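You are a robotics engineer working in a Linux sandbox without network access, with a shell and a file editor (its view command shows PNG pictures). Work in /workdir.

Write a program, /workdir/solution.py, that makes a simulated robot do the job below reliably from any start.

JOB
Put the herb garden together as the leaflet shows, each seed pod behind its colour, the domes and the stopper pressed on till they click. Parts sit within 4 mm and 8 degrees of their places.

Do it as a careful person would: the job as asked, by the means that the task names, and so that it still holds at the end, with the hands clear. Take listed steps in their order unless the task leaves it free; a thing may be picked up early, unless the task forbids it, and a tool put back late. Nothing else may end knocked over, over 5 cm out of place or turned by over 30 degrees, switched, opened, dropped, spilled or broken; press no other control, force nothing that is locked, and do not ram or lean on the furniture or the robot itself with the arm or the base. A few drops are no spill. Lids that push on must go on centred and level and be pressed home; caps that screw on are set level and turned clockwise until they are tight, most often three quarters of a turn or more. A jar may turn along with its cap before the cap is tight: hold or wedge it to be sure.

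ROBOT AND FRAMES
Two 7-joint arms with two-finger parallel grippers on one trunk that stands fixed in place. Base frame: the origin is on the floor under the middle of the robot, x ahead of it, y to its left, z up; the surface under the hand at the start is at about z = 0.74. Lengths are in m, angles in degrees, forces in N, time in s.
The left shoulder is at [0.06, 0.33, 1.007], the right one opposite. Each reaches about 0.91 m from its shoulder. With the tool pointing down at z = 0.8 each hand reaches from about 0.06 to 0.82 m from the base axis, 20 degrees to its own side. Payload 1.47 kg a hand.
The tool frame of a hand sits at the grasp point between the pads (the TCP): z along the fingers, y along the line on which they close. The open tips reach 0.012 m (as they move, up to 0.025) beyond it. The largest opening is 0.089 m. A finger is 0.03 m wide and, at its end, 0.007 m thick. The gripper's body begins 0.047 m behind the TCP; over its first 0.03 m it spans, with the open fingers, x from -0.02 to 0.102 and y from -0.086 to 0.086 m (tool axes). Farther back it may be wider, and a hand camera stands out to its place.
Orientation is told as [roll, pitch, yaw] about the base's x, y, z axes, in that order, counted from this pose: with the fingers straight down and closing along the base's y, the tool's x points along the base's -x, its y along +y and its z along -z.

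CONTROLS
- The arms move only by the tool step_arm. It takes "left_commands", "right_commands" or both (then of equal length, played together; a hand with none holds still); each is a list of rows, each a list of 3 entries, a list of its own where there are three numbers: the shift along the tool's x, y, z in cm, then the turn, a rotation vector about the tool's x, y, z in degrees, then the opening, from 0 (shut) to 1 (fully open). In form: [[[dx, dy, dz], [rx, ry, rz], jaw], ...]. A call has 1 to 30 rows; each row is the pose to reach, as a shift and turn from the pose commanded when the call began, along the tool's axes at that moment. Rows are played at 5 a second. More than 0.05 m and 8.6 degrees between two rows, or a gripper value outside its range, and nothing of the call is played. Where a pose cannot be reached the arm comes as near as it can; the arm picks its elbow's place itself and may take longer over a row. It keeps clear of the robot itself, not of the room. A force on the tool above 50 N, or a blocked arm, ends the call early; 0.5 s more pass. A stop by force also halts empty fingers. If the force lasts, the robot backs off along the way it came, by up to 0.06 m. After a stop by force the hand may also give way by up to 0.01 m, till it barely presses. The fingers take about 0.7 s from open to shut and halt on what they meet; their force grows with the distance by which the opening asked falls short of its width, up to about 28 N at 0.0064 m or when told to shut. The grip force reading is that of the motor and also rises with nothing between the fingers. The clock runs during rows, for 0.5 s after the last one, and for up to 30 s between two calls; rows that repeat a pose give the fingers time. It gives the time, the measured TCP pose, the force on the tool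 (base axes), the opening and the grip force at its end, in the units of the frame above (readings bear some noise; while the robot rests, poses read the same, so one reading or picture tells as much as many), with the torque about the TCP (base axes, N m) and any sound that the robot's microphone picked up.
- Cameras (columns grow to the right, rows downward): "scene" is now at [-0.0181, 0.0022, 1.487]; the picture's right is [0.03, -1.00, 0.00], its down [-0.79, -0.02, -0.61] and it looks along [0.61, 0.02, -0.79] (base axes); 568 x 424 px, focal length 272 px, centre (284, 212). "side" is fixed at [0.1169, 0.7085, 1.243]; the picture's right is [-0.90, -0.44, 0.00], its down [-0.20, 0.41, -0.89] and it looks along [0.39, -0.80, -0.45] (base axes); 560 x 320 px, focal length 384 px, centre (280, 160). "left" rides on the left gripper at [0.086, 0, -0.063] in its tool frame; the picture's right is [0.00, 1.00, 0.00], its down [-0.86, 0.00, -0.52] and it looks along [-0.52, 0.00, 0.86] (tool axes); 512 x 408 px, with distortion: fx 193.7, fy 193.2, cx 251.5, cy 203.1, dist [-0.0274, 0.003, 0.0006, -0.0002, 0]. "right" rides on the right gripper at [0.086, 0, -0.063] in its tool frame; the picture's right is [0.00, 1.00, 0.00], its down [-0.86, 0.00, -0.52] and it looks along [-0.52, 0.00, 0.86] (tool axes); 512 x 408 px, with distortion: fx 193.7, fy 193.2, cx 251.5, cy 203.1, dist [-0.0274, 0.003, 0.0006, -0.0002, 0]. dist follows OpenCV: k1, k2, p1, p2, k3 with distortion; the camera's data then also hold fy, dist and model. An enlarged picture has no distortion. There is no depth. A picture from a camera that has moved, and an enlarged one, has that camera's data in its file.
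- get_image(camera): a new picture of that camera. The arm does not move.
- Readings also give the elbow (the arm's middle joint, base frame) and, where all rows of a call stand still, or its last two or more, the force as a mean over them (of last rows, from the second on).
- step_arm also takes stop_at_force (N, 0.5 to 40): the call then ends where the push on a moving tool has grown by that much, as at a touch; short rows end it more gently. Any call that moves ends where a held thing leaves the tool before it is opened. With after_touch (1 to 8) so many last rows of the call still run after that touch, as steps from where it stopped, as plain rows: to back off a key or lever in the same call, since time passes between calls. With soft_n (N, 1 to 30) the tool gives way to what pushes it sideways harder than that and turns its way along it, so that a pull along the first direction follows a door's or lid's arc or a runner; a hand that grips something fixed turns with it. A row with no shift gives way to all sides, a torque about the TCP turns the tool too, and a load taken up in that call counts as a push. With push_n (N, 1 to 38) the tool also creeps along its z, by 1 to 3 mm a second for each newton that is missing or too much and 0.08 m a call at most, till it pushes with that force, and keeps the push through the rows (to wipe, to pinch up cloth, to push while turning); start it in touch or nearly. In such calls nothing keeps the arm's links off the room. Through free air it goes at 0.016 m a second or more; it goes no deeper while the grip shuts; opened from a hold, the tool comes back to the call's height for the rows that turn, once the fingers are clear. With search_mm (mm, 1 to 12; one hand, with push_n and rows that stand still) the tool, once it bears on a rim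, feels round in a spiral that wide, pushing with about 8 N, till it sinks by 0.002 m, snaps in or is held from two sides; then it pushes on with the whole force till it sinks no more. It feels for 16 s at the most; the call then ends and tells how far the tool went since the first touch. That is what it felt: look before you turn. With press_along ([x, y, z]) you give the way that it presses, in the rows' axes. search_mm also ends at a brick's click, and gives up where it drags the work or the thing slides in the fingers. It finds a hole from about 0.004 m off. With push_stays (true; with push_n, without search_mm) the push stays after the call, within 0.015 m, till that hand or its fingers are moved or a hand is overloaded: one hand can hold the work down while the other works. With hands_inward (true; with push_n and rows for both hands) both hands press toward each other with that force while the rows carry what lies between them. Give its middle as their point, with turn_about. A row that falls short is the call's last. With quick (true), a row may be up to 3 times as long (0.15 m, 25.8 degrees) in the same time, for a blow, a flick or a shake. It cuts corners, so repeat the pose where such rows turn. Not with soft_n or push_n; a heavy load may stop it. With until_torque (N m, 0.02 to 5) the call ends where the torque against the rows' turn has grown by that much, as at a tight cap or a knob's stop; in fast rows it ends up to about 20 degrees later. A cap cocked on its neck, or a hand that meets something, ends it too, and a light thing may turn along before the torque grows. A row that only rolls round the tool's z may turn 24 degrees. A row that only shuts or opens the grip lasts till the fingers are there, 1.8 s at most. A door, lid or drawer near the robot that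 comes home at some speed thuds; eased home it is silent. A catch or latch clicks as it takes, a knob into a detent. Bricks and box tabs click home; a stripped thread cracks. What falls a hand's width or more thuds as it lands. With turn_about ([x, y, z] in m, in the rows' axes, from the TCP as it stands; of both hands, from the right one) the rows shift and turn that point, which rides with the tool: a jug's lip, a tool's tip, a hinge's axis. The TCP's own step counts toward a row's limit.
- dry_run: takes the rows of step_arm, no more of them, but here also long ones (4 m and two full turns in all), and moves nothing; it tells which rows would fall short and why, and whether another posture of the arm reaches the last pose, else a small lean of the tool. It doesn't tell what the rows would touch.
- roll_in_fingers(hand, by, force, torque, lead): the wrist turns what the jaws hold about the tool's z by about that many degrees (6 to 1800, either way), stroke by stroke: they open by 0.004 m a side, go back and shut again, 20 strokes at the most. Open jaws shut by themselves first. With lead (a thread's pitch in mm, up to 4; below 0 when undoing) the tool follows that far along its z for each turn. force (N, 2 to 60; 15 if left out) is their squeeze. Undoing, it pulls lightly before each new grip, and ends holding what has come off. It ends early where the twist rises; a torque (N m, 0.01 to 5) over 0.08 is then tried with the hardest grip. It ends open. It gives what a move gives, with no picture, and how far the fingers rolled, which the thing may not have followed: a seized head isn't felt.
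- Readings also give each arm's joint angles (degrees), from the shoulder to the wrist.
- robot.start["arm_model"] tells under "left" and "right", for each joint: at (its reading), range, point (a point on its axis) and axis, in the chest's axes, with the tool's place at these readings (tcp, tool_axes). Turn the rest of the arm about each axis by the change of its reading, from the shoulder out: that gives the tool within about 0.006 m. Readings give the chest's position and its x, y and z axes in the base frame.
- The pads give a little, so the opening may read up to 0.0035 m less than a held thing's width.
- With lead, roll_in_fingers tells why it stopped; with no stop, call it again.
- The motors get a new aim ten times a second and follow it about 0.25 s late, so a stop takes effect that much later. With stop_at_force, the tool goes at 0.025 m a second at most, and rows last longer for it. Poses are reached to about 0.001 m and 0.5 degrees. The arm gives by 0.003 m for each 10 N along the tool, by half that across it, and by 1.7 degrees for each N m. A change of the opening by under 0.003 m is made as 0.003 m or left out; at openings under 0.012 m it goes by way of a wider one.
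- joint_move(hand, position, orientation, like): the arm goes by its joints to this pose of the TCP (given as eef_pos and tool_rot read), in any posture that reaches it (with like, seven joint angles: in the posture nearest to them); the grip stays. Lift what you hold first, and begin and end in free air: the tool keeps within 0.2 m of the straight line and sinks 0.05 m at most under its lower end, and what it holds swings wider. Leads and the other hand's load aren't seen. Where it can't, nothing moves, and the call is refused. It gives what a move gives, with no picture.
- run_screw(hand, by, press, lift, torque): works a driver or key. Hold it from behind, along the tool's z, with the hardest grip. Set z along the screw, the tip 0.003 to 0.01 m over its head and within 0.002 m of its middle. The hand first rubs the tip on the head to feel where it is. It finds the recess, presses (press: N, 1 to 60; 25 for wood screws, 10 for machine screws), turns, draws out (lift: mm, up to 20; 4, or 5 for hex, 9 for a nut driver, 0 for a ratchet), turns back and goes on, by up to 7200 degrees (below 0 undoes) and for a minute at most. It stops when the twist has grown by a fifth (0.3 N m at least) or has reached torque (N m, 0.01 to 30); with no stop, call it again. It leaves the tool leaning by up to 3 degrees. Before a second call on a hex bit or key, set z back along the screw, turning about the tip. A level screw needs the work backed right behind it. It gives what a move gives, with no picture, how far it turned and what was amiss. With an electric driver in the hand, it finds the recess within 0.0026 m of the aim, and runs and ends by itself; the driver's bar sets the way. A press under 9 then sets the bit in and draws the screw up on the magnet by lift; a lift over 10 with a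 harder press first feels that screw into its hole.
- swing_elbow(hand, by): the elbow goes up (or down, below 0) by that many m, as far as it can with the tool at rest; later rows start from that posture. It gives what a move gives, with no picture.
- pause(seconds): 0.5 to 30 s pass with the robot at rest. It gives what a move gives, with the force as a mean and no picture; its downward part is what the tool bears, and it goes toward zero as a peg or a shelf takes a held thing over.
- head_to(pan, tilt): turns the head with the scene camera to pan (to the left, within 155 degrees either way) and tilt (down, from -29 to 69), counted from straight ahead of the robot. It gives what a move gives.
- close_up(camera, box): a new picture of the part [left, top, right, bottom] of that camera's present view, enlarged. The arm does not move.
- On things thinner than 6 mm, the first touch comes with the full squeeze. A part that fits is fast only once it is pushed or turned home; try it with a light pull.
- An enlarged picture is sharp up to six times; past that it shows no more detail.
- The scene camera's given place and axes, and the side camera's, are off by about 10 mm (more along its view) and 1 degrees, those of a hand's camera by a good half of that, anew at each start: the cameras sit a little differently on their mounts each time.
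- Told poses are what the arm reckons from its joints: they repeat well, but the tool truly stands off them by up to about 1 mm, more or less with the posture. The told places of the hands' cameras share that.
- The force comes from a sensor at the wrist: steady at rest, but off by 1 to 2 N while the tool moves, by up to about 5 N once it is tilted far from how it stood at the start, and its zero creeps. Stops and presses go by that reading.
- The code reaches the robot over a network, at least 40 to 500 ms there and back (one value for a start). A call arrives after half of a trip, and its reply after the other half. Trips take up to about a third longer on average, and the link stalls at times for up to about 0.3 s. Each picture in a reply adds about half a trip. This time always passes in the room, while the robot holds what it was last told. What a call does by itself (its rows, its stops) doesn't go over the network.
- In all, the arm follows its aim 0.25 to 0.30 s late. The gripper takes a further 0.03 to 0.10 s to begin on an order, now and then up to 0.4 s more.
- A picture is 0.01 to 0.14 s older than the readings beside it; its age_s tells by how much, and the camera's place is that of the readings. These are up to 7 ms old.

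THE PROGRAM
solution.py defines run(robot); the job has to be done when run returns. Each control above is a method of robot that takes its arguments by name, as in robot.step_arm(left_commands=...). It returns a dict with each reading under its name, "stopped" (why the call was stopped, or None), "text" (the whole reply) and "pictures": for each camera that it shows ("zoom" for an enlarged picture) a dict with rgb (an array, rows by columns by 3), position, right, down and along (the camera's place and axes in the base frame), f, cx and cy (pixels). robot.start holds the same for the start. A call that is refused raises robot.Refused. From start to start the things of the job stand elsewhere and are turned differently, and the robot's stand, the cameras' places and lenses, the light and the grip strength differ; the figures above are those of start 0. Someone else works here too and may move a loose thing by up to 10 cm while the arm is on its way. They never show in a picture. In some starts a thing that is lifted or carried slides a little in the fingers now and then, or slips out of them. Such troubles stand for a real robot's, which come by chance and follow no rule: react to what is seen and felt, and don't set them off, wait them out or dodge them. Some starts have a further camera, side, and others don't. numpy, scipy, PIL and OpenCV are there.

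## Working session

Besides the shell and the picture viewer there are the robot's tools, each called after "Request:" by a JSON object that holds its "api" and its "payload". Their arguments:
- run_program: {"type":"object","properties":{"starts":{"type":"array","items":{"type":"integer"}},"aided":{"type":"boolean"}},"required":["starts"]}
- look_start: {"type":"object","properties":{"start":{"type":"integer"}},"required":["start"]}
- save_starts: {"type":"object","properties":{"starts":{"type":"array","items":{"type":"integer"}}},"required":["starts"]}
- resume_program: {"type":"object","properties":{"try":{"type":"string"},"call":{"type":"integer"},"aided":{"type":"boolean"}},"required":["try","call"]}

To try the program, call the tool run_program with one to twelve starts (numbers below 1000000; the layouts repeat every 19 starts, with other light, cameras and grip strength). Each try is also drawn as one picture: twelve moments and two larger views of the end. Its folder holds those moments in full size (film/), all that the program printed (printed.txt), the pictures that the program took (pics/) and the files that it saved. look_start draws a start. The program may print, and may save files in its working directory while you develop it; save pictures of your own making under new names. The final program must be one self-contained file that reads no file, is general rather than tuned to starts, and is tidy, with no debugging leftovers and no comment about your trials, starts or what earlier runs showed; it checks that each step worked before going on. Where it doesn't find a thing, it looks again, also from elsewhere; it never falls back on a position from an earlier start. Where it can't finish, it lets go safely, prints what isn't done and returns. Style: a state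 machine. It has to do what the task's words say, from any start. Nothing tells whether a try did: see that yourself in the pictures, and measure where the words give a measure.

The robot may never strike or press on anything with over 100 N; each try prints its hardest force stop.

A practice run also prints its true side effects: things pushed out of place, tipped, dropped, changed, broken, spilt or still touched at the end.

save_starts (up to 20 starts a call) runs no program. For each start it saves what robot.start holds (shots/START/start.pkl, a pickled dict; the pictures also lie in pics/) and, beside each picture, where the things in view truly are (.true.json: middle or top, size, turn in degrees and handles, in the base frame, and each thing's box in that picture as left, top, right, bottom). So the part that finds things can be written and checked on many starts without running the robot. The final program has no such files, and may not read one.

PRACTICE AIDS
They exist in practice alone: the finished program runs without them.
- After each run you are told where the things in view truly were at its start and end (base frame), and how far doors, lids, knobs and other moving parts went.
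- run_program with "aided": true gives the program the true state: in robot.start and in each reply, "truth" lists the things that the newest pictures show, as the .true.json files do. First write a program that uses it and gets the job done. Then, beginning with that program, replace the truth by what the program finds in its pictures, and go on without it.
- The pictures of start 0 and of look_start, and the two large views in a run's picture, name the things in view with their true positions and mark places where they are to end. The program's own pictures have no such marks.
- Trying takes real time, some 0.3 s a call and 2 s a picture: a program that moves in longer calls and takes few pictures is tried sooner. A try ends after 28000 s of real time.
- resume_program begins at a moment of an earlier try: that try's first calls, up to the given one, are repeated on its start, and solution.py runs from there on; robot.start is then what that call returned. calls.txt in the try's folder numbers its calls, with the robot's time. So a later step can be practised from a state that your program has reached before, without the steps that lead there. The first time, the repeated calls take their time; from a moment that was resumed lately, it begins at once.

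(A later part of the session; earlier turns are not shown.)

```bash
cd /workdir/dev; cat p4_hand.py p5_plan.py p5b_scene.py
```

```text
# ----------------------------------------------------------------------------------------------
# The hands
# ----------------------------------------------------------------------------------------------


class Setback(Exception):
    """A step did not work out."""


class Hand:
    """One arm with its gripper and camera."""

    FLIP = np.diag([-1.0, 1.0, -1.0])

    def __init__(self, robot, side):
        self.robot, self.side, start = robot, side, robot.start
        self.sign = 1 if side == "left" else -1
        self.arm = Kinematics(start["arm_model"][side], pose(start["chest position"], np.array(start["chest axes"]).T))
        self.jaw, self.held_width, self.clicked = FULL_OPENING, 0.0, False
        self.read(start)
        picture = start["pictures"][side]
        self.lens = inverse(self.pose) @ camera_pose(picture)
        self.focal, self.centre = picture["f"], np.array([picture["cx"], picture["cy"]])
        self.size = np.array(picture["rgb"].shape[1::-1])
        self.mount, self.wood, self.calibrated = np.eye(4), None, False

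    @property
    def height(self):
        return self.pose[2, 3]

    @property
    def pads(self):
        """A level frame between the ends of the fingers, with x toward the camera's side."""
        return flat_pose(*apply(self.pose, (0, 0, tip_reach(self.opening) - 6 * MM)), bearing(self.pose[:3, 0]))

    def read(self, reply, asked=None):
        """Takes in a reply.  Moves count from `goal`: the pose asked for if it was reached, else the one read."""
        angles = Rotation.from_euler("xyz", reply[self.side + "_tool_rot"], degrees=True)
        self.pose = pose(reply[self.side + "_eef_pos"], angles.as_matrix() @ self.FLIP)
        self.joints = np.array(reply[self.side + "_joint angles"])
        self.force = np.array(reply[self.side + "_force"])
        self.opening = reply[self.side + "_grip_width"]
        self.stopped = reply.get("stopped")
        reached = asked is not None and not self.stopped and length(asked[:3, 3] - self.pose[:3, 3]) < 2.5 * MM
        self.goal = asked if reached and length(turn_vector(asked[:3, :3].T @ self.pose[:3, :3])) < 1 else self.pose
        self.clicked |= any(word in str(reply.get("heard")) for word in ("snap", "click"))
        if self.held_width and self.opening < self.held_width / 2:
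            self.held_width = 0.0
            raise Setback("the part slipped out of the fingers")

    def move(self, target=None, jaw=None, step=0.04, rest=1, **options):
        """Goes straight to a pose, in rows no longer than `step`, and rests there for some rows."""
        target = self.goal if target is None else target
        self.jaw = self.jaw if jaw is None else min(jaw, FULL_OPENING)
        way = inverse(self.goal) @ target
        shift, twist = way[:3, 3], turn_vector(way[:3, :3])
        count = max(1, math.ceil(length(shift) / step), math.ceil(length(twist) / 8))
        shares = np.minimum(np.arange(1, count + rest + 1) / count, 1)[:30]
        rows = [[(100 * share * shift).tolist(), (share * twist).tolist(), self.jaw / FULL_OPENING] for share in shares]
        self.read(self.robot.step_arm(**{self.side + "_commands": rows}, **options), None if options else target)
        if self.stopped and not options:
            raise Setback(f"the {self.side} hand was stopped: {self.stopped}")
        if count > 30 and not self.stopped:
            self.move(target, None, step, rest, **options)
        elif not options and self.goal is not target:
            self.read(self.robot.pause(seconds=0.5), target)

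    def lower(self, height, force=3.0):
        """Goes gently straight down toward a height; tells whether it met something on the way."""
        self.move(raised(self.goal, height - self.goal[2, 3]), step=4 * MM, stop_at_force=force)
        return bool(self.stopped)

    def lift(self, height, idle):
        """Lifts what it holds, unless a short pull shows that more hangs on it; tells whether it did."""
        start = self.pose
        self.move(raised(start, 6 * MM), step=4 * MM, rest=3)
        free = self.force[2] > idle[2] - 3
        self.move(raised(start, height * free), step=0.01, rest=0)
        return free

    def press(self, force, idle, **options):
        """Presses straight down on what it touches, then eases off; `idle` is the force read in free air."""
        down = (self.pose[:3, :3].T @ -UP).tolist()
        self.move(rest=9, push_n=float(np.clip(force + idle[2], 1, 38)), press_along=down, **options)
        self.move(rest=7, push_n=float(max(1, 1 + idle[2])), press_along=down)

    def swing(self, target, joints, splits=3):
        """Goes to a pose by the joints, into the posture nearest to the given one, if need be in stages."""
        angles = Rotation.from_matrix(target[:3, :3] @ self.FLIP).as_euler("xyz", degrees=True)
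        try:
            reply = self.robot.joint_move(hand=self.side, position=target[:3, 3].tolist(),
                                          orientation=angles.tolist(), like=joints.tolist())
        except self.robot.Refused:
            if not splits:
                return self.move(target)
            halfway = (self.joints + joints) / 2
            self.swing(self.arm.forward(halfway[None])[0][0], halfway, splits - 1)
            return self.swing(target, joints, splits - 1)
        self.read(reply, target)
        if self.stopped:
            raise Setback(f"the {self.side} hand was stopped: {self.stopped}")

    def picture(self, box):
        reply = self.robot.close_up(camera=self.side, box=[int(round(edge)) for edge in box])
        return View(reply["pictures"]["zoom"], self)

    def look(self, point, radius):
        """An enlarged picture of what lies round a point."""
        seen = apply(inverse(self.pose @ self.lens @ self.mount), point)
        depth = max(seen[2], 0.03)
        half = np.clip(2 * self.focal * radius / depth / self.size[1], 1 / 6, 1) * self.size / 2
        middle = np.clip(self.centre + self.focal * seen[:2] / depth, half, self.size - half)
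        return self.picture([*(middle - half), *(middle + half)])


# ----------------------------------------------------------------------------------------------
# Room to move
# ----------------------------------------------------------------------------------------------


@functools.lru_cache(maxsize=64)
def hand_points(opening):
    """Points all over the fingers, the gripper, its camera and the wrist, in the tool's frame."""
    boxes = [((x - a / 2, y - b / 2, z), (x + a / 2, y + b / 2, z + c), 4 + b / 4)
             for x, y, z, a, b, c in finger_boxes(opening)]
    boxes += [((-20, -55, -80), (102, 55, -47), 11), ((-40, -55, -170), (55, 55, -77), 16),
              ((-65, -65, -300), (65, 65, -170), 30)]
    return MM * np.concatenate([lattice(*box) for box in boxes])


class Terrain:
    """The heights of all that stands on the table, as they are and widened by several margins."""

    CELL, CORNER, SIZE = 2 * MM, np.array([0.0, -0.9]), (560, 900)
    PLOT = 4    # cells to the side of a plot, the unit of coarser maps
    MARGINS = (2, 4, 8, 16, 28)
    COSTS = np.array([np.inf, 1.0, 0.5, 0.2, 0.05, 0.0])

    def __init__(self, fixtures, things):
        heights = np.full(self.SIZE, TABLE, np.float32)
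        triangles = np.concatenate([np.zeros((0, 3, 3))] + [apply(t.pose, t.shape.triangles) for t in things])
        for triangle in triangles[np.argsort(triangles[..., 2].max(1))]:
            cv2.fillConvexPoly(heights, self.cells(triangle)[:, ::-1].astype(np.int32), triangle[:, 2].max())
        self.heights = np.maximum(heights, fixtures)
        self.widened = [cv2.dilate(self.heights, disc(round(margin * MM / self.CELL))) for margin in self.MARGINS]

    @classmethod
    def cells(cls, points):
        return np.clip(((points[..., :2] - cls.CORNER) / cls.CELL).round(), 0, np.subtract(cls.SIZE, 1)).astype(int)

    @classmethod
    def plots(cls, height):
        """The middles of all plots, at a height."""
        index = np.dstack(np.indices(np.floor_divide(cls.SIZE, cls.PLOT)))
        return np.insert((index + 0.5) * cls.PLOT * cls.CELL + cls.CORNER, 2, height, -1)

    def headroom(self, points, margin=None):
        """How far each set of points (last but one axis) stays above the terrain."""
        heights = self.heights if margin is None else self.widened[self.MARGINS.index(margin)]
        return (points[..., 2] - heights[tuple(np.moveaxis(self.cells(points), -1, 0))]).min(-1)

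    def crowding(self, points):
        """A cost for each set of points that grows as they come nearer to anything."""
        return self.COSTS[sum(self.headroom(points, margin) > 0.5 * MM for margin in self.MARGINS)]


def map_fixtures(views, things):
    """Heights of the large things on the table that are no parts of the kit.

    They stand where no view shows the ground, and reach up as far as no view sees past them.
    """
    layers = [np.where(covered(view, things, 5), np.nan, bareness(view)) for view in views]
    bare = best_sample(views, layers, Terrain.plots(TABLE))
    standing = ndimage.binary_opening(ndimage.binary_closing(bare < 0.3), np.ones((5, 5)))
    heights = np.zeros(standing.shape, np.float32)
    for z in TABLE + np.arange(0, 0.28, 0.02):
        standing &= ~ndimage.binary_opening(best_sample(views, layers, Terrain.plots(z)) > 0.3)
        heights[standing] = z + 0.02
    return np.kron(heights, np.ones((Terrain.PLOT,) * 2, np.float32))


def map_floors(views, things):
    """For each plot, the height of the open table or open tray that the views show there; else NaN."""
    masks = [covered(view, things, 2) for view in views]
    wood, tray = (best_sample(views, [np.where(mask, np.nan, likeness(view, *ground)) for view, mask in zip(views, masks)],
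                              Terrain.plots(TABLE)) for ground in (WOOD, TRAY))
    open_ = [ndimage.binary_erosion(ndimage.median_filter((one > 0.4) & (one > other), 3), np.ones((5, 5)))
             for one, other in ((wood, tray), (tray, wood))]
    return np.select(open_, (TABLE, TRAY_FLOOR), np.nan)


def tool_costs(hand, tools, opening, terrain, lift, least_room=-0.15):
    """How awkward it is to come down on each of many tool poses from `lift` above; infinite if it can't be done."""
    costs, joints = np.full(len(tools), np.inf), np.zeros((len(tools), 7))
    index = np.flatnonzero((tools[:, 2, 2] < -0.4) & (np.abs(tools[:, 2, 1]) < 0.4)
                           & (length(tools[:, :2, 3] - hand.arm.shoulder[:2]) < 0.9))
    if len(index):
        costs[index] = terrain.crowding(spread_out(hand_points(opening), tools[index])) + 8 * tools[index, 2, 1] ** 2
        index = index[np.isfinite(costs[index])]
    if len(index):
        found, room = hand.arm.inverse(np.concatenate([tools[index], [raised(tool, lift) for tool in tools[index]]]))
        room = np.minimum(*np.split(room, 2))
        joints[index] = found[:len(index)]
        costs[index] += np.where(room > least_room, 1.2 * (1 - room) ** 2, np.inf)
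    return costs, joints


def ladder(hand, tool, points, seed=None):
    """A tool pose raised ever higher over the loose parts, as far as the arm reaches, each with its joints."""
    lifts = TABLE + LOOSE_HEIGHT - apply(tool, points)[:, 2].min() + np.arange(0, 0.34, 0.02)
    poses = [raised(tool, max(0, lift)) for lift in lifts]
    return [(place, joints) for place, joints, room in zip(poses, *hand.arm.inverse(poses, seed)) if room > -0.3]


def route(hand, target, terrain, load):
    """A low and clear way to a pose: a pose to rise to, then poses with their joints to swing to."""
    points = np.concatenate([hand_points(round(hand.opening, 3)), load])
    halfway = (hand.pose[:3, 3] + target[:3, 3]) / 2
    inward = 0.12 * unit((hand.arm.shoulder - halfway) * (1, 1, 0))
    first = ladder(hand, hand.pose, points, hand.joints) or [(hand.pose, hand.joints)]
    last = ladder(hand, target, points)
    ways = [[first, last]] + [[first, ladder(hand, pose(place, target[:3, :3]), points), last]
                              for place in (hand.pose[:3, 3], halfway + inward)]
    best, most = None, 2 * MM
    for level, way in sorted(itertools.product(range(17), range(3)), key=lambda pair: pair[0] + 4 * pair[1]):
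        if all(ways[way]) and most < 0.028:
            stops = [rungs[min(level, len(rungs) - 1)] for rungs in ways[way]]
            path = np.concatenate([np.linspace(a[1], b[1], 50) for a, b in zip(stops, stops[1:])])
            headroom = terrain.headroom(spread_out(points, hand.arm.forward(path)[0]), 16).min()
            if headroom > most + 2 * MM:
                best, most = stops, headroom
    if best is None:
        raise Setback(f"there is no clear way for the {hand.side} hand")
    return best[0][0], best[1:]


# ----------------------------------------------------------------------------------------------
# What is known of the table
# ----------------------------------------------------------------------------------------------


class Scene:
    """The garden as far as it is built, the loose parts, and the heights of everything else."""

    def __init__(self):
        self.seats, self.herbs = leaflet(HERBS), None
        self.built, self.loose, self.lost = {}, [], []
        self.fixtures, self.floors = np.full(Terrain.SIZE, TABLE + 0.15, np.float32), None
        self.random = np.random.default_rng(0)
        self.extent = np.zeros((0, 2))     # points that are known to lie over the table

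    def things(self, *without):
        return [thing for thing in [*self.built.values(), *self.loose] if thing not in without]

    def terrain(self, *without):
        return Terrain(self.fixtures, self.things(*without))

    def open_seats(self):
        return [seat for seat in self.seats if seat.name not in self.built]

    def missing(self, kind):
        """How many parts of a kind are still to be found."""
        return sum(seat.kind is kind for seat in self.open_seats()) - sum(thing.kind is kind for thing in self.loose)

    def lose(self, things, fallen=False):
        for thing in things:
            thing.stray = fallen
        self.lost += [thing for thing in things if thing not in self.lost]
        self.loose = [thing for thing in self.loose if thing not in things]

    def seat_places(self, seat):
        """The poses in which a part sits rightly in a seat."""
        places = self.built["tank"].pose @ seat.pose @ seat.kind.likes
        return places[places[:, 2, 2] > 0.9]

    def spare_places(self, kind, rest, count):
        """Poses in which a part may be put aside on open ground, mostly where both hands reach well."""
        spots = Terrain.plots(0)[np.isfinite(self.floors)]
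        spots = spots[spatial.Delaunay(self.extent).find_simplex(spots[:, :2]) >= 0].repeat(4, 0)
        footprint, places = np.concatenate([rest.inside, rest.beside[0]]), []
        for x, y, _ in spots[np.argsort(length(spots) + self.random.uniform(0, 1, len(spots)) ** 0.3)]:
            yaw = self.random.uniform(0, 360)
            floors = self.floors[tuple((Terrain.cells(apply(flat_pose(x, y, 0, yaw), footprint)) // Terrain.PLOT).T)]
            if np.ptp(floors) == 0 and len(places) < count:
                places.append(flat_pose(x, y, floors[0], yaw) @ rest.pose)
        return places

    def move_garden(self, motion):
        """Moves all that is built along the table, as far as a motion does."""
        tank = self.built["tank"].pose
        moved = motion @ tank
        motion = flat_pose(*moved[:2, 3], TABLE, bearing(moved[:3, 0])) @ inverse(tank)
        for thing in self.built.values():
            thing.pose = motion @ thing.pose

    def find_garden(self, views):
        """Finds where the garden stands, by its deck once that is on and else by its tank."""
        kind = KINDS["deck" if "deck" in self.built else "tank"]
        base = self.built.get(kind.name)
        guesses = [base.pose] if base else []
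        for thing in detect(views, kind, self.loose, 1, base.pose[2, 3] if base else TABLE, 0):
            guesses += [thing.pose, thing.twin]
        fits = [Fit(showing(views, guess[:3, 3], 0), kind.shape, guess, (2, 2, 0, 0, 0, 1), guess, self.things(base))
                for guess in guesses]
        if not any(fit.quality > 0.25 for fit in fits):
            raise Setback(f"the {kind.name} is not in sight")
        fit = likeliest(*fits, doubt=1.15 if base else 1)
        if base is None:
            self.built[kind.name] = Thing(kind, fit.pose)
        elif fit.guess is not base.pose:
            self.move_garden(fit.pose @ inverse(base.pose))

    def take_stock(self, views):
        """Finds the garden and the loose parts that are not where they were; fallen ones need a closer look."""
        self.lose([thing for thing in self.loose if not still_there(views, thing, self.things(thing))])
        self.find_garden(views)
        known, fallen = len(self.loose), [thing.kind for thing in self.lost if thing.stray]
        for kind in filter(self.missing, KINDS.values()):
            self.loose += detect(views, kind, self.things(), self.missing(kind))
        self.fixtures, self.floors = map_fixtures(views, self.things()), map_floors(views, self.things())
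        self.extent = np.vstack([self.extent] + [apply(t.pose, t.shape.corners[::7])[:, :2] for t in self.things()])
        self.lose([thing for thing in self.loose[known:] if thing.kind in fallen])
        self.lost = [thing for thing in self.lost if self.missing(thing.kind)]
        if "deck" in self.built and self.herbs is None:
            self.herbs = read_labels(views, self.built["deck"])
            self.seats = leaflet(self.herbs)
```

```bash
cd /workdir/dev; cat p6_machine.py
```

```text
# ----------------------------------------------------------------------------------------------
# The job
# ----------------------------------------------------------------------------------------------


class State(enum.Enum):
    CALIBRATE = enum.auto()
    SURVEY = enum.auto()
    SEARCH = enum.auto()
    CHOOSE = enum.auto()
    APPROACH = enum.auto()
    GRASP = enum.auto()
    CARRY = enum.auto()
    FEEL = enum.auto()
    ALIGN = enum.auto()
    INSERT = enum.auto()
    RELEASE = enum.auto()
    CHECK = enum.auto()
    PRESS = enum.auto()
    PUT_ASIDE = enum.auto()
    RECOVER = enum.auto()
    FINISH = enum.auto()
    DONE = enum.auto()


class Gardener:
    """The state machine.  Each state is the method of its name, and returns the state to follow."""

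    HOVER = 0.07
    PEEK = 0.035
    PATIENCE = 16
    STATIONS = [(0.41, 0.4), (0.41, 0.12), (0.55, 0.1), (0.55, 0.45), (0.33, 0.55), (0.33, 0.0)]
    NUDGES = [(0, 0), (0, 0), (0.7, 0), (-0.7, 0), (0, 0.7), (0, -0.7), (1.4, 0), (-1.4, 0)]

    def __init__(self, robot):
        self.robot = robot
        self.hands = [Hand(robot, "left"), Hand(robot, "right")]
        self.scene = Scene()
        self.hand = self.hands[0]
        self.seat = self.thing = self.grip = None
        self.held = None        # the part's pose in the tool's frame
        self.aim = None         # the tool's pose with the part in its place
        self.fitting = None     # the part's place in the frame of the part that it goes into
        self.site = None        # the pose of that other part, as last measured
        self.detour = None      # where to put the part aside, if it can't go straight to its place
        self.failed = None      # the state of the last setback
        self.setbacks = 0       # in this step of the leaflet
        self.misses = 0         # with this hold of the part
        self.short = 0.0        # how far above its place the part was let go
        self.presses = 0        # since the part was let go
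        self.picks = []         # the tool poses tried in this step
        self.home = False       # whether the part has clicked or been felt to be home
        self.doubts = []

    def run(self):
        state = State.CALIBRATE
        while state is not State.DONE:
            if self.setbacks >= self.PATIENCE:
                state = State.FINISH
            try:
                state = getattr(self, state.name.lower())()
            except (Setback, self.robot.Refused) as problem:
                print(f"{self.seat.name if self.seat else 'start'}: {problem}")
                self.failed, self.setbacks = state, self.setbacks + 1
                state = State.DONE if state is State.FINISH else State.RECOVER

    # Getting about and looking

    def travel(self, target, jaw=None):
        """Takes the working hand, with what it holds, over everything to a pose."""
        hand = self.hand
        if hand.held_width:
            start, stops = route(hand, target, self.scene.terrain(self.thing), apply(self.held, self.thing.kind.box))
        else:
            start, stops = route(hand, target, self.scene.terrain(), np.zeros((0, 3)))
        if start[2, 3] - hand.height > 3 * MM:
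            hand.move(start, rest=0)
        for stop in stops:
            hand.swing(*stop)
        hand.move(target, jaw, rest=2)

    def park(self):
        place = pose((0.35, 0.45 * self.hand.sign, TABLE + 0.36), tool_axes(0))
        if length(place[:3, 3] - self.hand.pose[:3, 3]) > 0.02:
            self.travel(place)

    def use(self, hand):
        """Parks the other hand and works on with this one."""
        self.hand = next(other for other in self.hands if other is not hand)
        self.park()
        self.hand = hand

    def overview(self, hand):
        """Pictures of a hand's half of the table from high above; from more places after setbacks."""
        self.use(hand)
        views = []
        for ahead, aside in self.STATIONS[:2 + 2 * (self.setbacks // 2)]:
            self.travel(pose((ahead, aside * hand.sign, TABLE + 0.36), tool_axes(0, 32)), FULL_OPENING)
            views.append(hand.picture([96, 0, 416, 256]))
        return views

    def look_around(self, point, radius, sides):
        """Pictures of a point from several sides, each given by the tool's heading and lean."""
        hand, terrain, views = self.hand, self.scene.terrain(), []
        for heading, lean in sides:
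            axes = tool_axes(bearing(point - hand.arm.shoulder) + heading + 7 * self.setbacks, lean)
            station = pose(point - 0.19 * axes[:, 2], axes)
            if np.isfinite(tool_costs(hand, station[None], FULL_OPENING, terrain, 0, -0.2)[0][0]):
                self.travel(station)
                views.append(hand.look(point, radius))
        return views

    def locate(self, slack):
        """Measures the loose part, expected within about `slack` mm of where it was, and tells how far off it is."""
        thing, kind, rest = self.thing, self.thing.kind, self.thing.rest
        view = self.hand.look(thing.middle, max(0.06, thing.shape.radius))
        yaw, play = kind.rests[rest].turns * slack / 2, 3 * kind.ranged
        level, askew = ((kind.stretch * slack, slack, *free, yaw) for free in ((play / 3, 0, 0), (play, play, play)))
        fit = likeliest(*[Fit([view], thing.shape, guess, spread, thing.frame, self.scene.things(thing))
                          for guess, spread in ((thing.pose, level), (thing.pose, askew), (thing.twin, level))])
        if fit.quality < 0.3:
            self.scene.lose([thing])
            raise Setback("the part is not where it was")
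        before, thing.pose = thing.pose, fit.pose
        if fit.guess is not before:
            raise Setback("the part rests another way than it seemed")
        return length(fit.change[:2]) * MM

    def measure_hold(self, view):
        """Measures how the part sits in the fingers, in which it may have slid or turned."""
        hand, thing = self.hand, self.thing
        fits = {doubt: Fit([view], thing.shape, hand.pose @ self.held, spread, hand.pads)
                for doubt, spread in thing.kind.slips.items()}
        fit = fits[max(fits, key=lambda doubt: fits[doubt].quality / doubt)]
        if fit.quality < 0.25:
            raise Setback("the part does not show in the fingers as it should")
        thing.pose, self.held = fit.pose, inverse(hand.pose) @ fit.pose

    def take_sight(self, views, close):
        """Measures the part and its place in one more picture and aims anew; tells how far off the part is."""
        hand, seat, thing = self.hand, self.seat, self.thing
        host = self.scene.built[seat.host]
        place = self.aim @ self.held
        mouth = place[:3, 3] + seat.depth * UP
        radius = 0.04 if close and seat.name != "deck" else np.clip(thing.shape.radius, 0.07, 0.13)
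        views.append(hand.look((mouth + (hand.pose @ self.held)[:3, 3]) / 2, radius))
        self.measure_hold(views[-1])
        leans, turns = 0.7 * (seat.host == "post"), 0.8 * (not host.kind.round)
        site = Fit(views, host.shape, host.pose, (3, 3, 0.7 * thing.kind.ranged, leans, leans, turns), pose(mouth),
                   self.scene.things(host))
        if site.quality < 0.25:
            raise Setback(f"the {seat.host} is not where it was")
        self.site = site.pose
        self.aim = site.pose @ self.fitting @ inverse(self.held)
        return length((self.aim @ self.held - thing.pose)[:2, 3])

    def let_go(self):
        hand = self.hand
        hand.held_width = 0.0
        hand.move(jaw=self.grip.opening)
        hand.move(raised(hand.pose, self.HOVER), step=0.025, rest=2)

    # Planning

    def place_costs(self, hand, opening, held, places, terrain, least_room=-0.15):
        """Tool poses that put a held part at each of some places, with their costs and joints."""
        tools = places @ inverse(held)
        short = 0 if self.seat.force else self.seat.free
        costs, joints = tool_costs(hand, pose(short * UP) @ tools, opening, terrain,
                                   self.seat.depth + self.PEEK - short, least_room)
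        mouths = places[:, None, :3, 3] + (self.seat.depth + 2 * MM) * UP
        eyes = (tools @ hand.lens)[:, None, :3, 3] + self.seat.depth * UP
        sights = mouths + np.linspace(0.3, 0.8, 50)[:, None] * (eyes - mouths)
        return tools, costs + 0.6 * (terrain.headroom(sights) < 0), joints

    def plans(self, thing, grips, places):
        """The ways to take a part to one of some places: their cost, the hand, the grip and the part's pose."""
        terrain, likes = self.scene.terrain(thing), thing.pose @ thing.kind.likes
        for hand, grip in itertools.product(self.hands, grips):
            tools = likes @ grip.tool
            costs, joints = tool_costs(hand, tools, grip.opening, terrain, self.HOVER)
            if np.isfinite(costs).any():
                _, later, later_joints = self.place_costs(hand, grip.opening, inverse(grip.tool), places, terrain)
                rolls = np.abs(joints[:, 6:] - later_joints[:, 6]) + 0.5 * np.abs(joints[:, 6:] - hand.joints[6])
                costs += (later + rolls / 1200).min(1, initial=np.inf) + grip.cost + 0.1 * (hand is not self.hand)
                for pick in self.picks:
                    alike = length(turn_vector(pick[:3, :3].T @ tools[:, :3, :3])) < 25
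                    costs += 0.5 * alike * (length(tools[:, :3, 3] - pick[:3, 3]) < 0.025)
                if np.isfinite(costs).any():
                    yield costs.min(), thing, hand, grip, likes[costs.argmin()]

    def detours(self, thing, places):
        """Plans that turn a fallen part, or else move a part to where it is easier to take; and where they put it."""
        kind, rest = thing.kind, thing.rest
        fallen = kind.round and rest > 0
        grips = kind.turners[rest - 1] if fallen else kind.grips
        for goal in (rest - 1, rest) if fallen else (rest,):
            spare = [place @ kind.likes for place in self.scene.spare_places(kind, kind.rests[goal], 40)
                     if fallen or any(plan[0] < 2 for plan in self.plans(Thing(kind, place), grips, places))]
            spare = np.reshape(spare, (-1, 4, 4))
            plans = list(self.plans(thing, grips, spare))
            if plans:
                return plans, spare
        return [], None

    def take_aim(self, places):
        """Picks the easiest way to put the held part at one of some places."""
        hand, terrain = self.hand, self.scene.terrain(self.thing)
        tools, costs, joints = self.place_costs(hand, self.grip.opening, self.held, places, terrain, -0.3)
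        if not np.isfinite(costs).any():
            raise Setback("the place is out of reach with this hold")
        self.aim = tools[(costs + np.abs(joints[:, 6] - hand.joints[6]) / 1200).argmin()]

    # States

    def calibrate(self):
        """Finds how a camera sits on its hand, by looking at one large part from several sides."""
        hand = next(hand for hand in self.hands if not hand.calibrated)
        hand.mount = np.eye(4)
        views = self.overview(hand)
        hand.wood = wood_tint(views)
        marks = [thing for name in ("deck", "lamp") for thing in detect(views, KINDS[name], [], 1, least=0.25)]
        self.scene.fixtures = map_fixtures(views, marks)
        if not marks:
            raise Setback(f"the {hand.side} camera shows neither the deck nor the lamp")
        mark = min(marks, key=lambda thing: abs(thing.middle[1] - hand.arm.shoulder[1]))
        seen = showing(views, mark.middle, 40)
        seen += self.look_around(mark.middle, mark.shape.radius, ((-100, 0), (0, 25), (10, 0), (80, 0), (155, -15)))
        mark.pose[2, 3] = TRAY_FLOOR
        for spread in ((9, 9, 7, 0.7, 0.7, 1.5), (3, 3, 3, 0.3, 0.3, 0.5), (1, 1, 1, 0.2, 0.2, 0.3)):
            fits = [Fit([view], mark.shape, mark.pose, spread, pose(mark.middle)) for view in seen]
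            hand.mount, mark.pose, gap = solve_mount(fits)
        if gap > 0.8 or sum(fit.quality > 0.3 for fit in fits) < max(4, len(fits) - self.setbacks):
            raise Setback(f"the {hand.side} camera's pictures do not agree")
        hand.calibrated, self.setbacks = True, 0
        return State.SURVEY if all(hand.calibrated for hand in self.hands) else State.CALIBRATE

    def survey(self):
        """Looks over the whole table."""
        hands = sorted(self.hands, key=lambda hand: hand is not self.hand)
        self.scene.take_stock([view for hand in hands for view in self.overview(hand)])
        return State.SEARCH if self.scene.lost else State.CHOOSE

    def search(self):
        """Looks for lost parts, in any pose, round where each was last."""
        scene = self.scene
        for thing in scene.lost[::-1]:
            thing.stray = False
            if scene.missing(thing.kind):
                point = np.append(thing.middle[:2], TABLE + 0.06)
                self.use(min(self.hands, key=lambda hand: length(point - hand.arm.shoulder)))
                views = self.look_around(point, 0.14, ((-110, -15), (-20, 0), (10, 30), (80, -15), (165, -20)))
                found = find_stray(views, thing, scene.things()) if len(views) > 1 else []
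                scene.fixtures[Terrain(0, found).widened[-1] > TABLE + MM] = 0
                scene.loose += found
        return State.CHOOSE

    def choose(self):
        """Takes the leaflet's next step, and picks the part, the hand and the grip for it."""
        if not self.scene.open_seats():
            return State.FINISH
        self.seat = self.scene.open_seats()[0]
        kind, places = self.seat.kind, self.scene.seat_places(self.seat)
        things = [thing for thing in self.scene.loose if thing.kind is kind]
        things = [thing for thing in things if thing.stray] or things
        if not things:
            raise Setback("the part is not in sight")
        plans = [plan for thing in things for plan in self.plans(thing, kind.grips, places)]
        self.detour = None
        for thing in things:
            if not plans and self.setbacks:
                plans, self.detour = self.detours(thing, places)
        if not plans:
            self.scene.lose(things)
            raise Setback("no hand can take the part to its place")
        _, self.thing, hand, self.grip, self.thing.pose = min(plans, key=lambda plan: plan[0])
        self.picks.append(self.thing.pose @ self.grip.tool)
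        self.use(hand)
        return State.APPROACH

    def approach(self):
        """Goes over the part and makes sure of where it is."""
        self.travel(raised(self.thing.pose @ self.grip.tool, self.HOVER), self.grip.opening)
        self.locate(3)
        return State.GRASP

    def grasp(self):
        """Comes down round the part, looks whether it is still there, takes it and lifts it."""
        hand, thing = self.hand, self.thing
        target = thing.pose @ self.grip.tool
        hand.move(raised(target, min(self.HOVER, thing.top - TABLE + 6 * MM)), rest=0)
        if hand.lower(target[2, 3], 4) and hand.height > target[2, 3] + 2.5 * MM:
            raise Setback("the fingers met something on their way down")
        if self.locate(2) > 4 * MM:
            raise Setback("the part is not between the fingers")
        idle = hand.force
        hand.move(jaw=0, rest=2)
        if abs(hand.opening - self.grip.width) > 3 * MM:
            raise Setback("the fingers did not close on the part")
        self.held = inverse(hand.pose) @ thing.pose
        self.held[1, 3] = inverse(self.grip.tool)[1, 3]
        hand.held_width, self.misses = hand.opening, 0
        if not hand.lift(0.02, idle):
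            hand.held_width = 0.0
            raise Setback("the part is stuck fast")
        return State.CARRY if self.detour is None else State.PUT_ASIDE

    def carry(self):
        """Brings the part to where the camera sees both it and its place."""
        seat = self.seat
        self.take_aim(self.scene.seat_places(seat))
        self.fitting = inverse(self.scene.built[seat.host].pose) @ self.aim @ self.held
        peek = raised(self.aim, seat.depth + self.PEEK)
        if seat.name == "deck":
            peek = shifted(peek, -0.05 * self.scene.built["tank"].pose[:3, 1] - (0.03, 0, 0))
        self.hand.clicked = False
        self.travel(peek)
        return State.ALIGN if seat.kind.ranged else State.FEEL

    def feel(self):
        """Touches the rim of the place with the part's foot, which tells how far from the camera that is."""
        hand, depth = self.hand, self.seat.depth
        for _ in range(3):
            self.take_sight([], False)
            rim = shifted(self.aim, 8 * MM * self.aim[:3, 1] + depth * UP)
            hand.move(raised(rim, 0.02), step=0.02, rest=2)
            if not hand.lower(rim[2, 3] - 0.015):
                hand.move(raised(rim, self.PEEK), step=0.02)
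                raise Setback("the part does not meet the rim of its place")
            place, seen, pads = self.aim @ self.held, hand.pose @ self.held, hand.pads[:3, 3]
            sight, error = (seen - hand.pose @ hand.lens @ hand.mount)[:3, 3], rim[2, 3] - hand.height
            foot = seen[:3, 3] + sight * error / sight[2]
            pitch = turn(np.degrees(np.cross(unit(seen[:3, 3] - pads), unit(foot - pads))))
            self.held = inverse(hand.pose) @ pose(foot, pitch @ seen[:3, :3])
            self.aim = place @ inverse(self.held)
            hand.move(raised(hand.pose, 0.015), rest=0)
            hand.move(raised(self.aim, depth + 0.02), rest=3)
            if abs(error) < 4.5 * MM:
                return State.ALIGN
        raise Setback("the part's foot is not where it shows")

    def align(self):
        """Brings the part just over its place, measuring both in the same pictures."""
        hand, seat, views = self.hand, self.seat, []
        self.take_sight(views, False)
        hand.move(raised(self.aim, seat.depth + self.PEEK / 2), step=0.03, rest=0)
        for _ in range(3):
            hand.move(raised(self.aim, seat.depth + 5 * MM), step=0.02, rest=3)
            if self.take_sight(views, True) < 0.8 * MM:
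                break
        if seat.name not in ("filter", "lamp"):
            self.scene.move_garden(self.site @ inverse(self.scene.built[seat.host].pose))
        return State.INSERT

    def insert(self):
        """Lowers the part into its place, giving way sideways where it catches, and pushes it home."""
        hand, seat = self.hand, self.seat
        ahead = unit(self.aim[:3, 0] * (1, 1, 0))
        nudge_ahead, nudge_aside = self.NUDGES[self.misses]
        target = shifted(self.aim, MM * (nudge_ahead * ahead + nudge_aside * np.cross(UP, ahead)))
        hand.move(raised(target, seat.depth + 3 * MM), rest=2)
        idle, bottom, before = hand.force, target[2, 3], np.inf
        while bottom + seat.free < hand.height < before - MM:
            if not hand.lower(bottom - 7 * MM):
                raise Setback("the part meets nothing in its place")
            before = hand.height
            if hand.height > bottom + seat.free:
                hand.press(5, idle, soft_n=1.5)
        if hand.height > bottom + seat.slack:
            if hand.lift(bottom + seat.depth + 0.01 - hand.height, idle):
                raise Setback("the part does not go in")
        elif seat.force and not hand.clicked:
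            hand.press(seat.force, idle)
        self.aim[:2, 3] = hand.pose[:2, 3]
        return State.RELEASE

    def release(self):
        self.thing.pose, self.short = self.aim @ self.held, max(0, self.hand.height - self.aim[2, 3])
        self.let_go()
        self.presses, self.home = 0, self.hand.clicked or not self.seat.force
        return State.CHECK

    def check(self):
        """Makes sure that the part sits in its place; one that sits askew and has not clicked is taken again."""
        thing, seat, scene = self.thing, self.seat, self.scene
        view = self.hand.look(thing.middle, max(0.05, 1.25 * thing.shape.radius))
        turns, rise = 1.0 * (not thing.kind.round), min(10, 0.5 * self.short / MM)
        fit = likeliest(*[Fit([view], thing.shape, thing.pose, spread, pose(thing.pose[:3, 3]), scene.things(thing))
                          for spread in ((1.5, 1.5, 1 + rise, 1.5, 1.5, turns), (4, 4, 5 + rise, 7, 7, 3 * turns))])
        drift = (fit.pose - thing.pose)[:3, 3]
        askew = length(drift) > (8 if self.presses else 4) * MM or angle_between(fit.pose[:3, 2], UP) > seat.slant
        if fit.quality < 0.25 and not self.hand.clicked:
            scene.lose([thing], fallen=True)
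            raise Setback("the part is not in its place")
        if askew and not self.hand.clicked:
            thing.pose, thing.stray = fit.pose, True
            raise Setback("the part sits askew")
        if seat.force and fit.quality > 0.25 and not askew:
            thing.pose = shifted(thing.pose, drift * (1, 1, 0))
            scene.move_garden(pose((thing.pose - scene.built["tank"].pose @ seat.pose)[:3, 3]))
        if not self.home:
            if self.presses < 3:
                return State.PRESS
            self.doubts.append(seat.name)
        scene.loose.remove(thing)
        scene.built[seat.name], thing.pose = thing, scene.built["tank"].pose @ seat.pose
        self.setbacks, self.picks = 0, []
        return State.SURVEY if seat.name == "deck" else State.CHOOSE

    def press(self):
        """Presses on the part with the shut finger tips until it clicks, or is felt to be home."""
        hand, axes = self.hand, self.aim[:3, :3]
        top = np.append(self.thing.middle[:2], self.thing.top)
        corner = -0.015 * np.sign(axes[2, 0]) * (abs(axes[2, 0]) > 0.08)
        target = pose(top - axes @ (corner, 0, tip_reach(0)), axes)
        self.presses += 1
        hand.move(raised(target, 0.03), jaw=0)
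        hand.move(raised(target, 0.012), rest=2)
        idle = hand.force
        if not hand.lower(target[2, 3] - 5 * MM):
            raise Setback("the finger tips do not meet the part")
        for force in (30, 38):
            if not self.home:
                hand.press(force, idle)
                self.home = hand.clicked if self.seat.clicks else hand.height < target[2, 3] + 1.5 * MM
        hand.move(raised(hand.pose, 0.015), rest=0)
        hand.move(raised(self.aim, self.HOVER), jaw=self.grip.opening, rest=3)
        return State.CHECK

    def put_aside(self):
        """Puts the held part down on open ground: for a detour, or else where it was found."""
        hand, thing = self.hand, self.thing
        if self.detour is None or self.misses > 1:
            spare = [thing.origin, *self.scene.spare_places(thing.kind, thing.kind.rests[0], 10)]
            self.detour = np.concatenate([place @ thing.kind.likes for place in spare])
        self.take_aim(self.detour)
        self.travel(raised(self.aim, 0.025))
        hand.lower(self.aim[2, 3] - 8 * MM, 2)
        thing.origin = thing.pose = self.aim @ self.held
        thing.stray = False
        self.let_go()
        self.setbacks += 1
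        return State.SURVEY

    def recover(self):
        """Gets the hand free after a setback, and decides where to take up the work."""
        hand = self.hand
        if hand.held_width:
            self.misses += 1
            tries = len(self.NUDGES) if self.failed is State.INSERT else 2
            return State.CARRY if self.detour is None and self.misses < tries else State.PUT_ASIDE
        if self.failed in (State.FEEL, State.ALIGN, State.INSERT):
            return State.RELEASE
        if self.failed in (State.CARRY, State.PUT_ASIDE):
            self.thing.pose = hand.pose @ self.held
            self.scene.lose([self.thing], fallen=True)
        puzzled = self.failed in (State.APPROACH, State.GRASP) and self.setbacks % 2 == 0
        if puzzled:
            self.scene.lose([self.thing])
        if self.failed in (State.APPROACH, State.CHECK) and self.thing in self.scene.loose and not hand.stopped:
            return State.CHOOSE
        if hand.height < TABLE + 0.3 and self.grip:
            self.let_go()
        if puzzled:
            return State.SEARCH
        return State.SURVEY if all(hand.calibrated for hand in self.hands) else State.CALIBRATE

    def finish(self):
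        """Tells how far the job got, puts down what is held and takes the hands away."""
        undone = [seat.name for seat in self.scene.open_seats()] + [f"{name} not pressed home" for name in self.doubts]
        print("Not done: " + ", ".join(undone) if undone else "The herb garden is put together.")
        if self.hand.held_width:
            with contextlib.suppress(Setback, self.robot.Refused):
                self.put_aside()
        if self.hand.held_width:
            self.hand.lower(TABLE)
            self.let_go()
        self.park()
        return State.DONE


def run(robot):
    Gardener(robot).run()
```

```bash
cd /workdir/dev; cat e27.py; cat rp.py; cat tracer.py; cat mk.sh; ls ../runs | tail -30; ls ../shots | tr '\n' ' '
```

```text
from rp import *
np.set_printoptions(precision=2,suppress=True,linewidth=220)
out=[]; seen=set()
for d in sorted(glob.glob('/workdir/runs/0[23]*_start*/trace.pkl')):
    name=d.split('/')[-2]; st=int(name.split('start')[1])
    if st in seen: continue
    try: R=Run(name+'/'[:0]); R.dir=d[:-10]; R.t=pickle.load(open(d,'rb')); R.files=sorted(glob.glob(R.dir+'/pics/*_zoom.png'),key=lambda f:int(f.split('/')[-1].split('_')[0])); R.ns=sorted(R.t['views'])
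    except Exception as e: print(name,e); continue
    if not R.ns or len(R.files)!=len(R.ns) or not R.t['views'][R.ns[0]].get('truth') or not isinstance(R.t['views'][R.ns[0]]['truth'][0],dict): continue
    seen.add(st)
    for side in ('left','right'):
        ns=[n for n in R.ns if R.t['views'][n]['side']==side][:2]
        if len(ns)<2: continue
        V=[R.view(n) for n in ns]; w=wood_tint(V); row=dict(name=name,side=side,wood=w,ns=ns)
        for v in V:
            ti=tint(v.image)-w
            for key,T in truth(dict(truth=v.truth)):
                k=KINDS[key]; rest=k.rests[0]; P=apply(T@inverse(rest.pose),rest.inside)
                if key in ('tank',): P=apply(T,MM*np.array([(x,y,3) for x in (-90,0,30,60,90) for y in (-20,0,20)]))
                if key=='deck': P=apply(T,MM*np.array([(x,y,13) for x in (-110,-40,40,80) for y in (15,50,-30)]))
                if key=='lamp': P=apply(T,MM*np.array([(x,y,14) for x in (-80,-40,0,40,80) for y in (-90,-77,-65)]))
                s=sample(v,ti,P); s=s[np.isfinite(s[:,0])]
                if len(s)>0.8*len(P): row.setdefault(key,[]).append(np.median(s,0))
        tt=np.concatenate([tint(v.image[::4,::4]).reshape(-1,3) for v in V])-w
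        row['white']=np.median(tt[tt[:,2]+0.5*tt[:,1]>np.percentile(tt[:,2]+0.5*tt[:,1],93)],0)
        out.append(row)
pickle.dump(out,open('/tmp/tints.pkl','wb'))
g=lambda r,k: np.mean(r[k],0) if k in r else np.full(3,np.nan)
for r in sorted(out,key=lambda r:r['white'][1]-r['white'][0]):
    if r['side']=='left': print(r['name'][4:],'L wood',r['wood'],'white',r['white'],*[k+str(g(r,k)) for k in ('tank','deck','filter','basket')])
for r in sorted(out,key=lambda r:r['white'][1]-r['white'][0]):
    if r['side']=='right': print(r['name'][4:],'R white',r['white'][:2],*[k+str(g(r,k)[:2]) for k in ('lamp','post','basil','chive','thyme','stopper','dome')])
from data import *
import glob,json
MOUNTS=pickle.load(open('/workdir/dev/M.pkl','rb'))
class Run:
    def __init__(s,name):
        s.dir=sorted(glob.glob(f'/workdir/runs/{name}*'))[0]; s.t=pickle.load(open(s.dir+'/trace.pkl','rb')); s.cache={}
        s.files=sorted(glob.glob(s.dir+'/pics/*_zoom.png'),key=lambda f:int(f.split('/')[-1].split('_')[0])); s.ns=sorted(s.t['views'])
    def view(s,n):
        if n not in s.cache:
            d=dict(s.t['views'][n]); d['rgb']=cv2.imread(s.files[s.ns.index(n)])[...,::-1]
            m,w,l=s.t['hands'][d['side']]; m=MOUNTS.get((s.dir.split('/')[-1],d['side']),m); h=FakeHand(d['T'],d['w'],m); h.wood=w; h.lens=l; h.side=d['side']
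            v=View(d,h); v.n=n; v.truth=d['truth']; s.cache[n]=v
        return s.cache[n]
    def fits(s,state=None,name=None): return [f for f in s.t['fits'] if state in (None,f['state']) and name in (None,f['name'])]
    def refit(s,f,**kw):
        a=dict(views=[s.view(n) for n in f['views']],shape=globals()[f['name']],guess=f['guess'],spread=f['spread'],frame=f['frame'],others=[Thing(KINDS[k],T) for k,T in f['others']]); a.update(kw)
        return Fit(**a)


# ======== development trace (not part of the program) ========
import os, time, pickle
np.set_printoptions(precision=2, suppress=True, linewidth=200)
_T = dict(truth={}, n=0, state='', t=0, all=None, fits=[], scenes={})
_print = print; _log = open('log.txt', 'w')
def print(*a):
    _print(*a, file=_log, flush=True)
    if not str(a[0]).startswith(('  ', '[')): _print(f'[{_T["n"]}]', *a)
def _truth(lst):
    out = []
    for t in lst:
        n = t['name']; x, y, z = t['centre']
        if 'tray' in n or 'leaf' in n: continue
        out.append((n, np.array(t['centre']), t['yaw'], t['tilt'], t['foot_top_z']))
    return out
class _Rb:
    def __init__(s, r): s._r = r; s.start = r.start; s.Refused = r.Refused
    def __getattr__(s, k):
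        f = getattr(s._r, k)
        def g(**kw):
            try: r = f(**kw)
            except s.Refused as e: print('refused', k, str(e)[:80]); raise
            _T['n'] += 1; _T['t'] = r.get('time_s', _T['t']); _T['last'] = r
            if r.get('heard') or (r.get('stopped') and 'stop_at_force' not in kw): print('    call' if r.get('heard') == 'snap' else 'call', _T['n'], k, 'heard', r.get('heard'), 'stopped', r.get('stopped'))
            if k == 'close_up': _T['truth'] = r.get('truth') or []
            return r
        return g
def _wrap_state(name):
    f = getattr(Gardener, name)
    def g(self):
        _T['state'] = name; _T['g'] = self
        if name in ('choose', 'recover', 'survey', 'finish', 'press', 'put_aside'): print(f'[{_T["n"]} {_T["t"]:.0f}s cpu{time.process_time():.0f}] {name}')
        if name == 'choose': _T['scenes'][_T['n']] = dict(built={k: (t.kind.name, t.pose) for k, t in self.scene.built.items()}, loose=[(t.kind.name, t.pose) for t in self.scene.loose],
            floors=self.scene.floors, extent=self.scene.extent, setbacks=self.setbacks, fixtures=self.scene.fixtures[::4, ::4].copy(), hand=self.hand.side, picks=list(self.picks))
        r = f(self)
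        if name == 'choose' and r.name == 'APPROACH':
            T = self.thing.pose @ self.grip.tool
            print('  ==', self.seat.name, self.hand.side, 'at', self.thing.middle * 1000, 'heading %.0f lean %.0f' % (bearing(np.cross(UP, T[:3, 1])), math.degrees(math.asin(T[2, 0]))))
        if name == 'grasp': print('    call', _T['n'], 'width %.1f' % (self.hand.opening * 1000))
        if name == 'carry': T = self.aim; print('    call', _T['n'], 'place heading %.0f lean %.0f' % (bearing(np.cross(UP, T[:3, 1])), math.degrees(math.asin(T[2, 0]))), self.hand.joints.round())
        return r
    setattr(Gardener, name, g)
for _s in State:
    if _s.name != 'DONE': _wrap_state(_s.name.lower())
_fit = Fit.__init__
def _fit2(self, views, shape, guess, spread, frame=None, others=(), **kw):
    _fit(self, views, shape, guess, spread, frame, others, **kw)
    import sys
    if any(sys._getframe(k).f_code.co_name in ('detect', 'find_stray') for k in (1, 2)) or not views: return
    name = [k for k, v in globals().items() if v is shape and k.isupper()][0]
    print(f'    {_T["n"]} {_T["state"]:8s} {name:7s} q{self.quality:.2f} n{self.count} d{self.change}')
    v = views[-1]; fn = f'f{_T["n"]:03d}_{_T["state"]}.jpg'
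    im = cv2.imread(fn) if os.path.exists(fn) else np.clip(v.image, 0, 255).astype('u1')[..., ::-1].copy()
    for u, w in v.edge_points(shape, self.pose, others, 150)[1]: cv2.circle(im, (int(u * 16), int(w * 16)), 12, (0, 0, 255), -1, cv2.LINE_AA, 4)
    cv2.imwrite(fn, im, [cv2.IMWRITE_JPEG_QUALITY, 92])
    _T['fits'].append(dict(n=_T['n'], state=_T['state'], name=name, views=[u.n for u in views], guess=guess, spread=spread, frame=frame, pose=self.pose, q=self.quality,
                           others=[(o.kind.name, o.pose) for o in others]))
Fit.__init__ = _fit2
_view = View.__init__
_T['views'] = {}
def _view2(self, picture, hand):
    _view(self, picture, hand); self.n = _T['n']
    _T['views'][self.n] = dict({k: v for k, v in picture.items() if k != 'rgb'}, T=hand.pose, w=hand.opening, side=hand.side, state=_T['state'], truth=_T['truth'])
View.__init__ = _view2
_lower = Hand.lower
def _lower2(self, height, *a, **kw):
    r = _lower(self, height, *a, **kw); print(f'    {_T["n"]} {_T["state"]:8s} lower {r} -> {(self.height - height) * 1000:.1f} F{self.force}'); return r
Hand.lower = _lower2
_lift = Hand.lift
def _lift2(self, height, idle):
    r = _lift(self, height, idle); print(f'    {_T["n"]} {_T["state"]:8s} lift {r} dF{self.force - idle}'); return r
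Hand.lift = _lift2
_press = Hand.press
def _press2(self, force, idle, **kw):
    p = self.pose[:3, 3]; r = _press(self, force, idle, **kw); print(f'    {_T["n"]} {_T["state"]:8s} press {force} idle{idle} moved{(self.pose[:3, 3] - p) * 1000} F{self.force}'); return r
Hand.press = _press2
_stock = Scene.take_stock
def _stock2(self, *a, **kw):
    r = _stock(self, *a, **kw); print('    stock', *[f'{t.kind.name}{(t.middle * 1000).round().astype(int)}t{angle_between(t.pose[:3, 2], UP):.0f}' for t in self.things() if t in self.loose or t.kind.name == 'tank'], [s.kind.name for s in self.seats[5:8]]); return r
Scene.take_stock = _stock2
_sm = solve_mount
def solve_mount(fits):
    M, P, gap = _sm(fits); print('    mount', M[:3, 3] * 1000, turn_vector(M[:3, :3]), 'gap %.2f' % gap); return M, P, gap
_run = run
def run(robot):
    try: _run(_Rb(robot))
    finally:
        g = _T.get('g')
        pickle.dump(dict(fits=_T['fits'], scenes=_T['scenes'], views=_T['views'], hands={h.side: (h.mount, h.wood, h.lens) for h in g.hands}), open('trace.pkl', 'wb'))
#!/bin/bash
cd /workdir/dev
cat p1_geom.py kin.py p2_shape.py p2b_parts.py p2c_kinds.py p3_vision.py p3b_find.py p4_hand.py p5_plan.py p5b_scene.py p6_machine.py > core.py
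cat core.py dbg.py > lib1.py
cat core.py tracer.py "$@" > ../solution.py
035_start45
035_start47
035_start48
035_start50
035_start54
035_start56
036_start39
036_start46
036_start49
036_start51
036_start52
036_start53
036_start57
036_start67
037_start55
037_start59
037_start60
037_start61
037_start62
037_start63
037_start64
037_start66
038_start61
038_start74
038_start78
038_start79
038_start81
038_start82
038_start83
038_start85
0 1 10 11 12 13 14 15 16 17 18 2 3 4 5 6 7 8 9 
```

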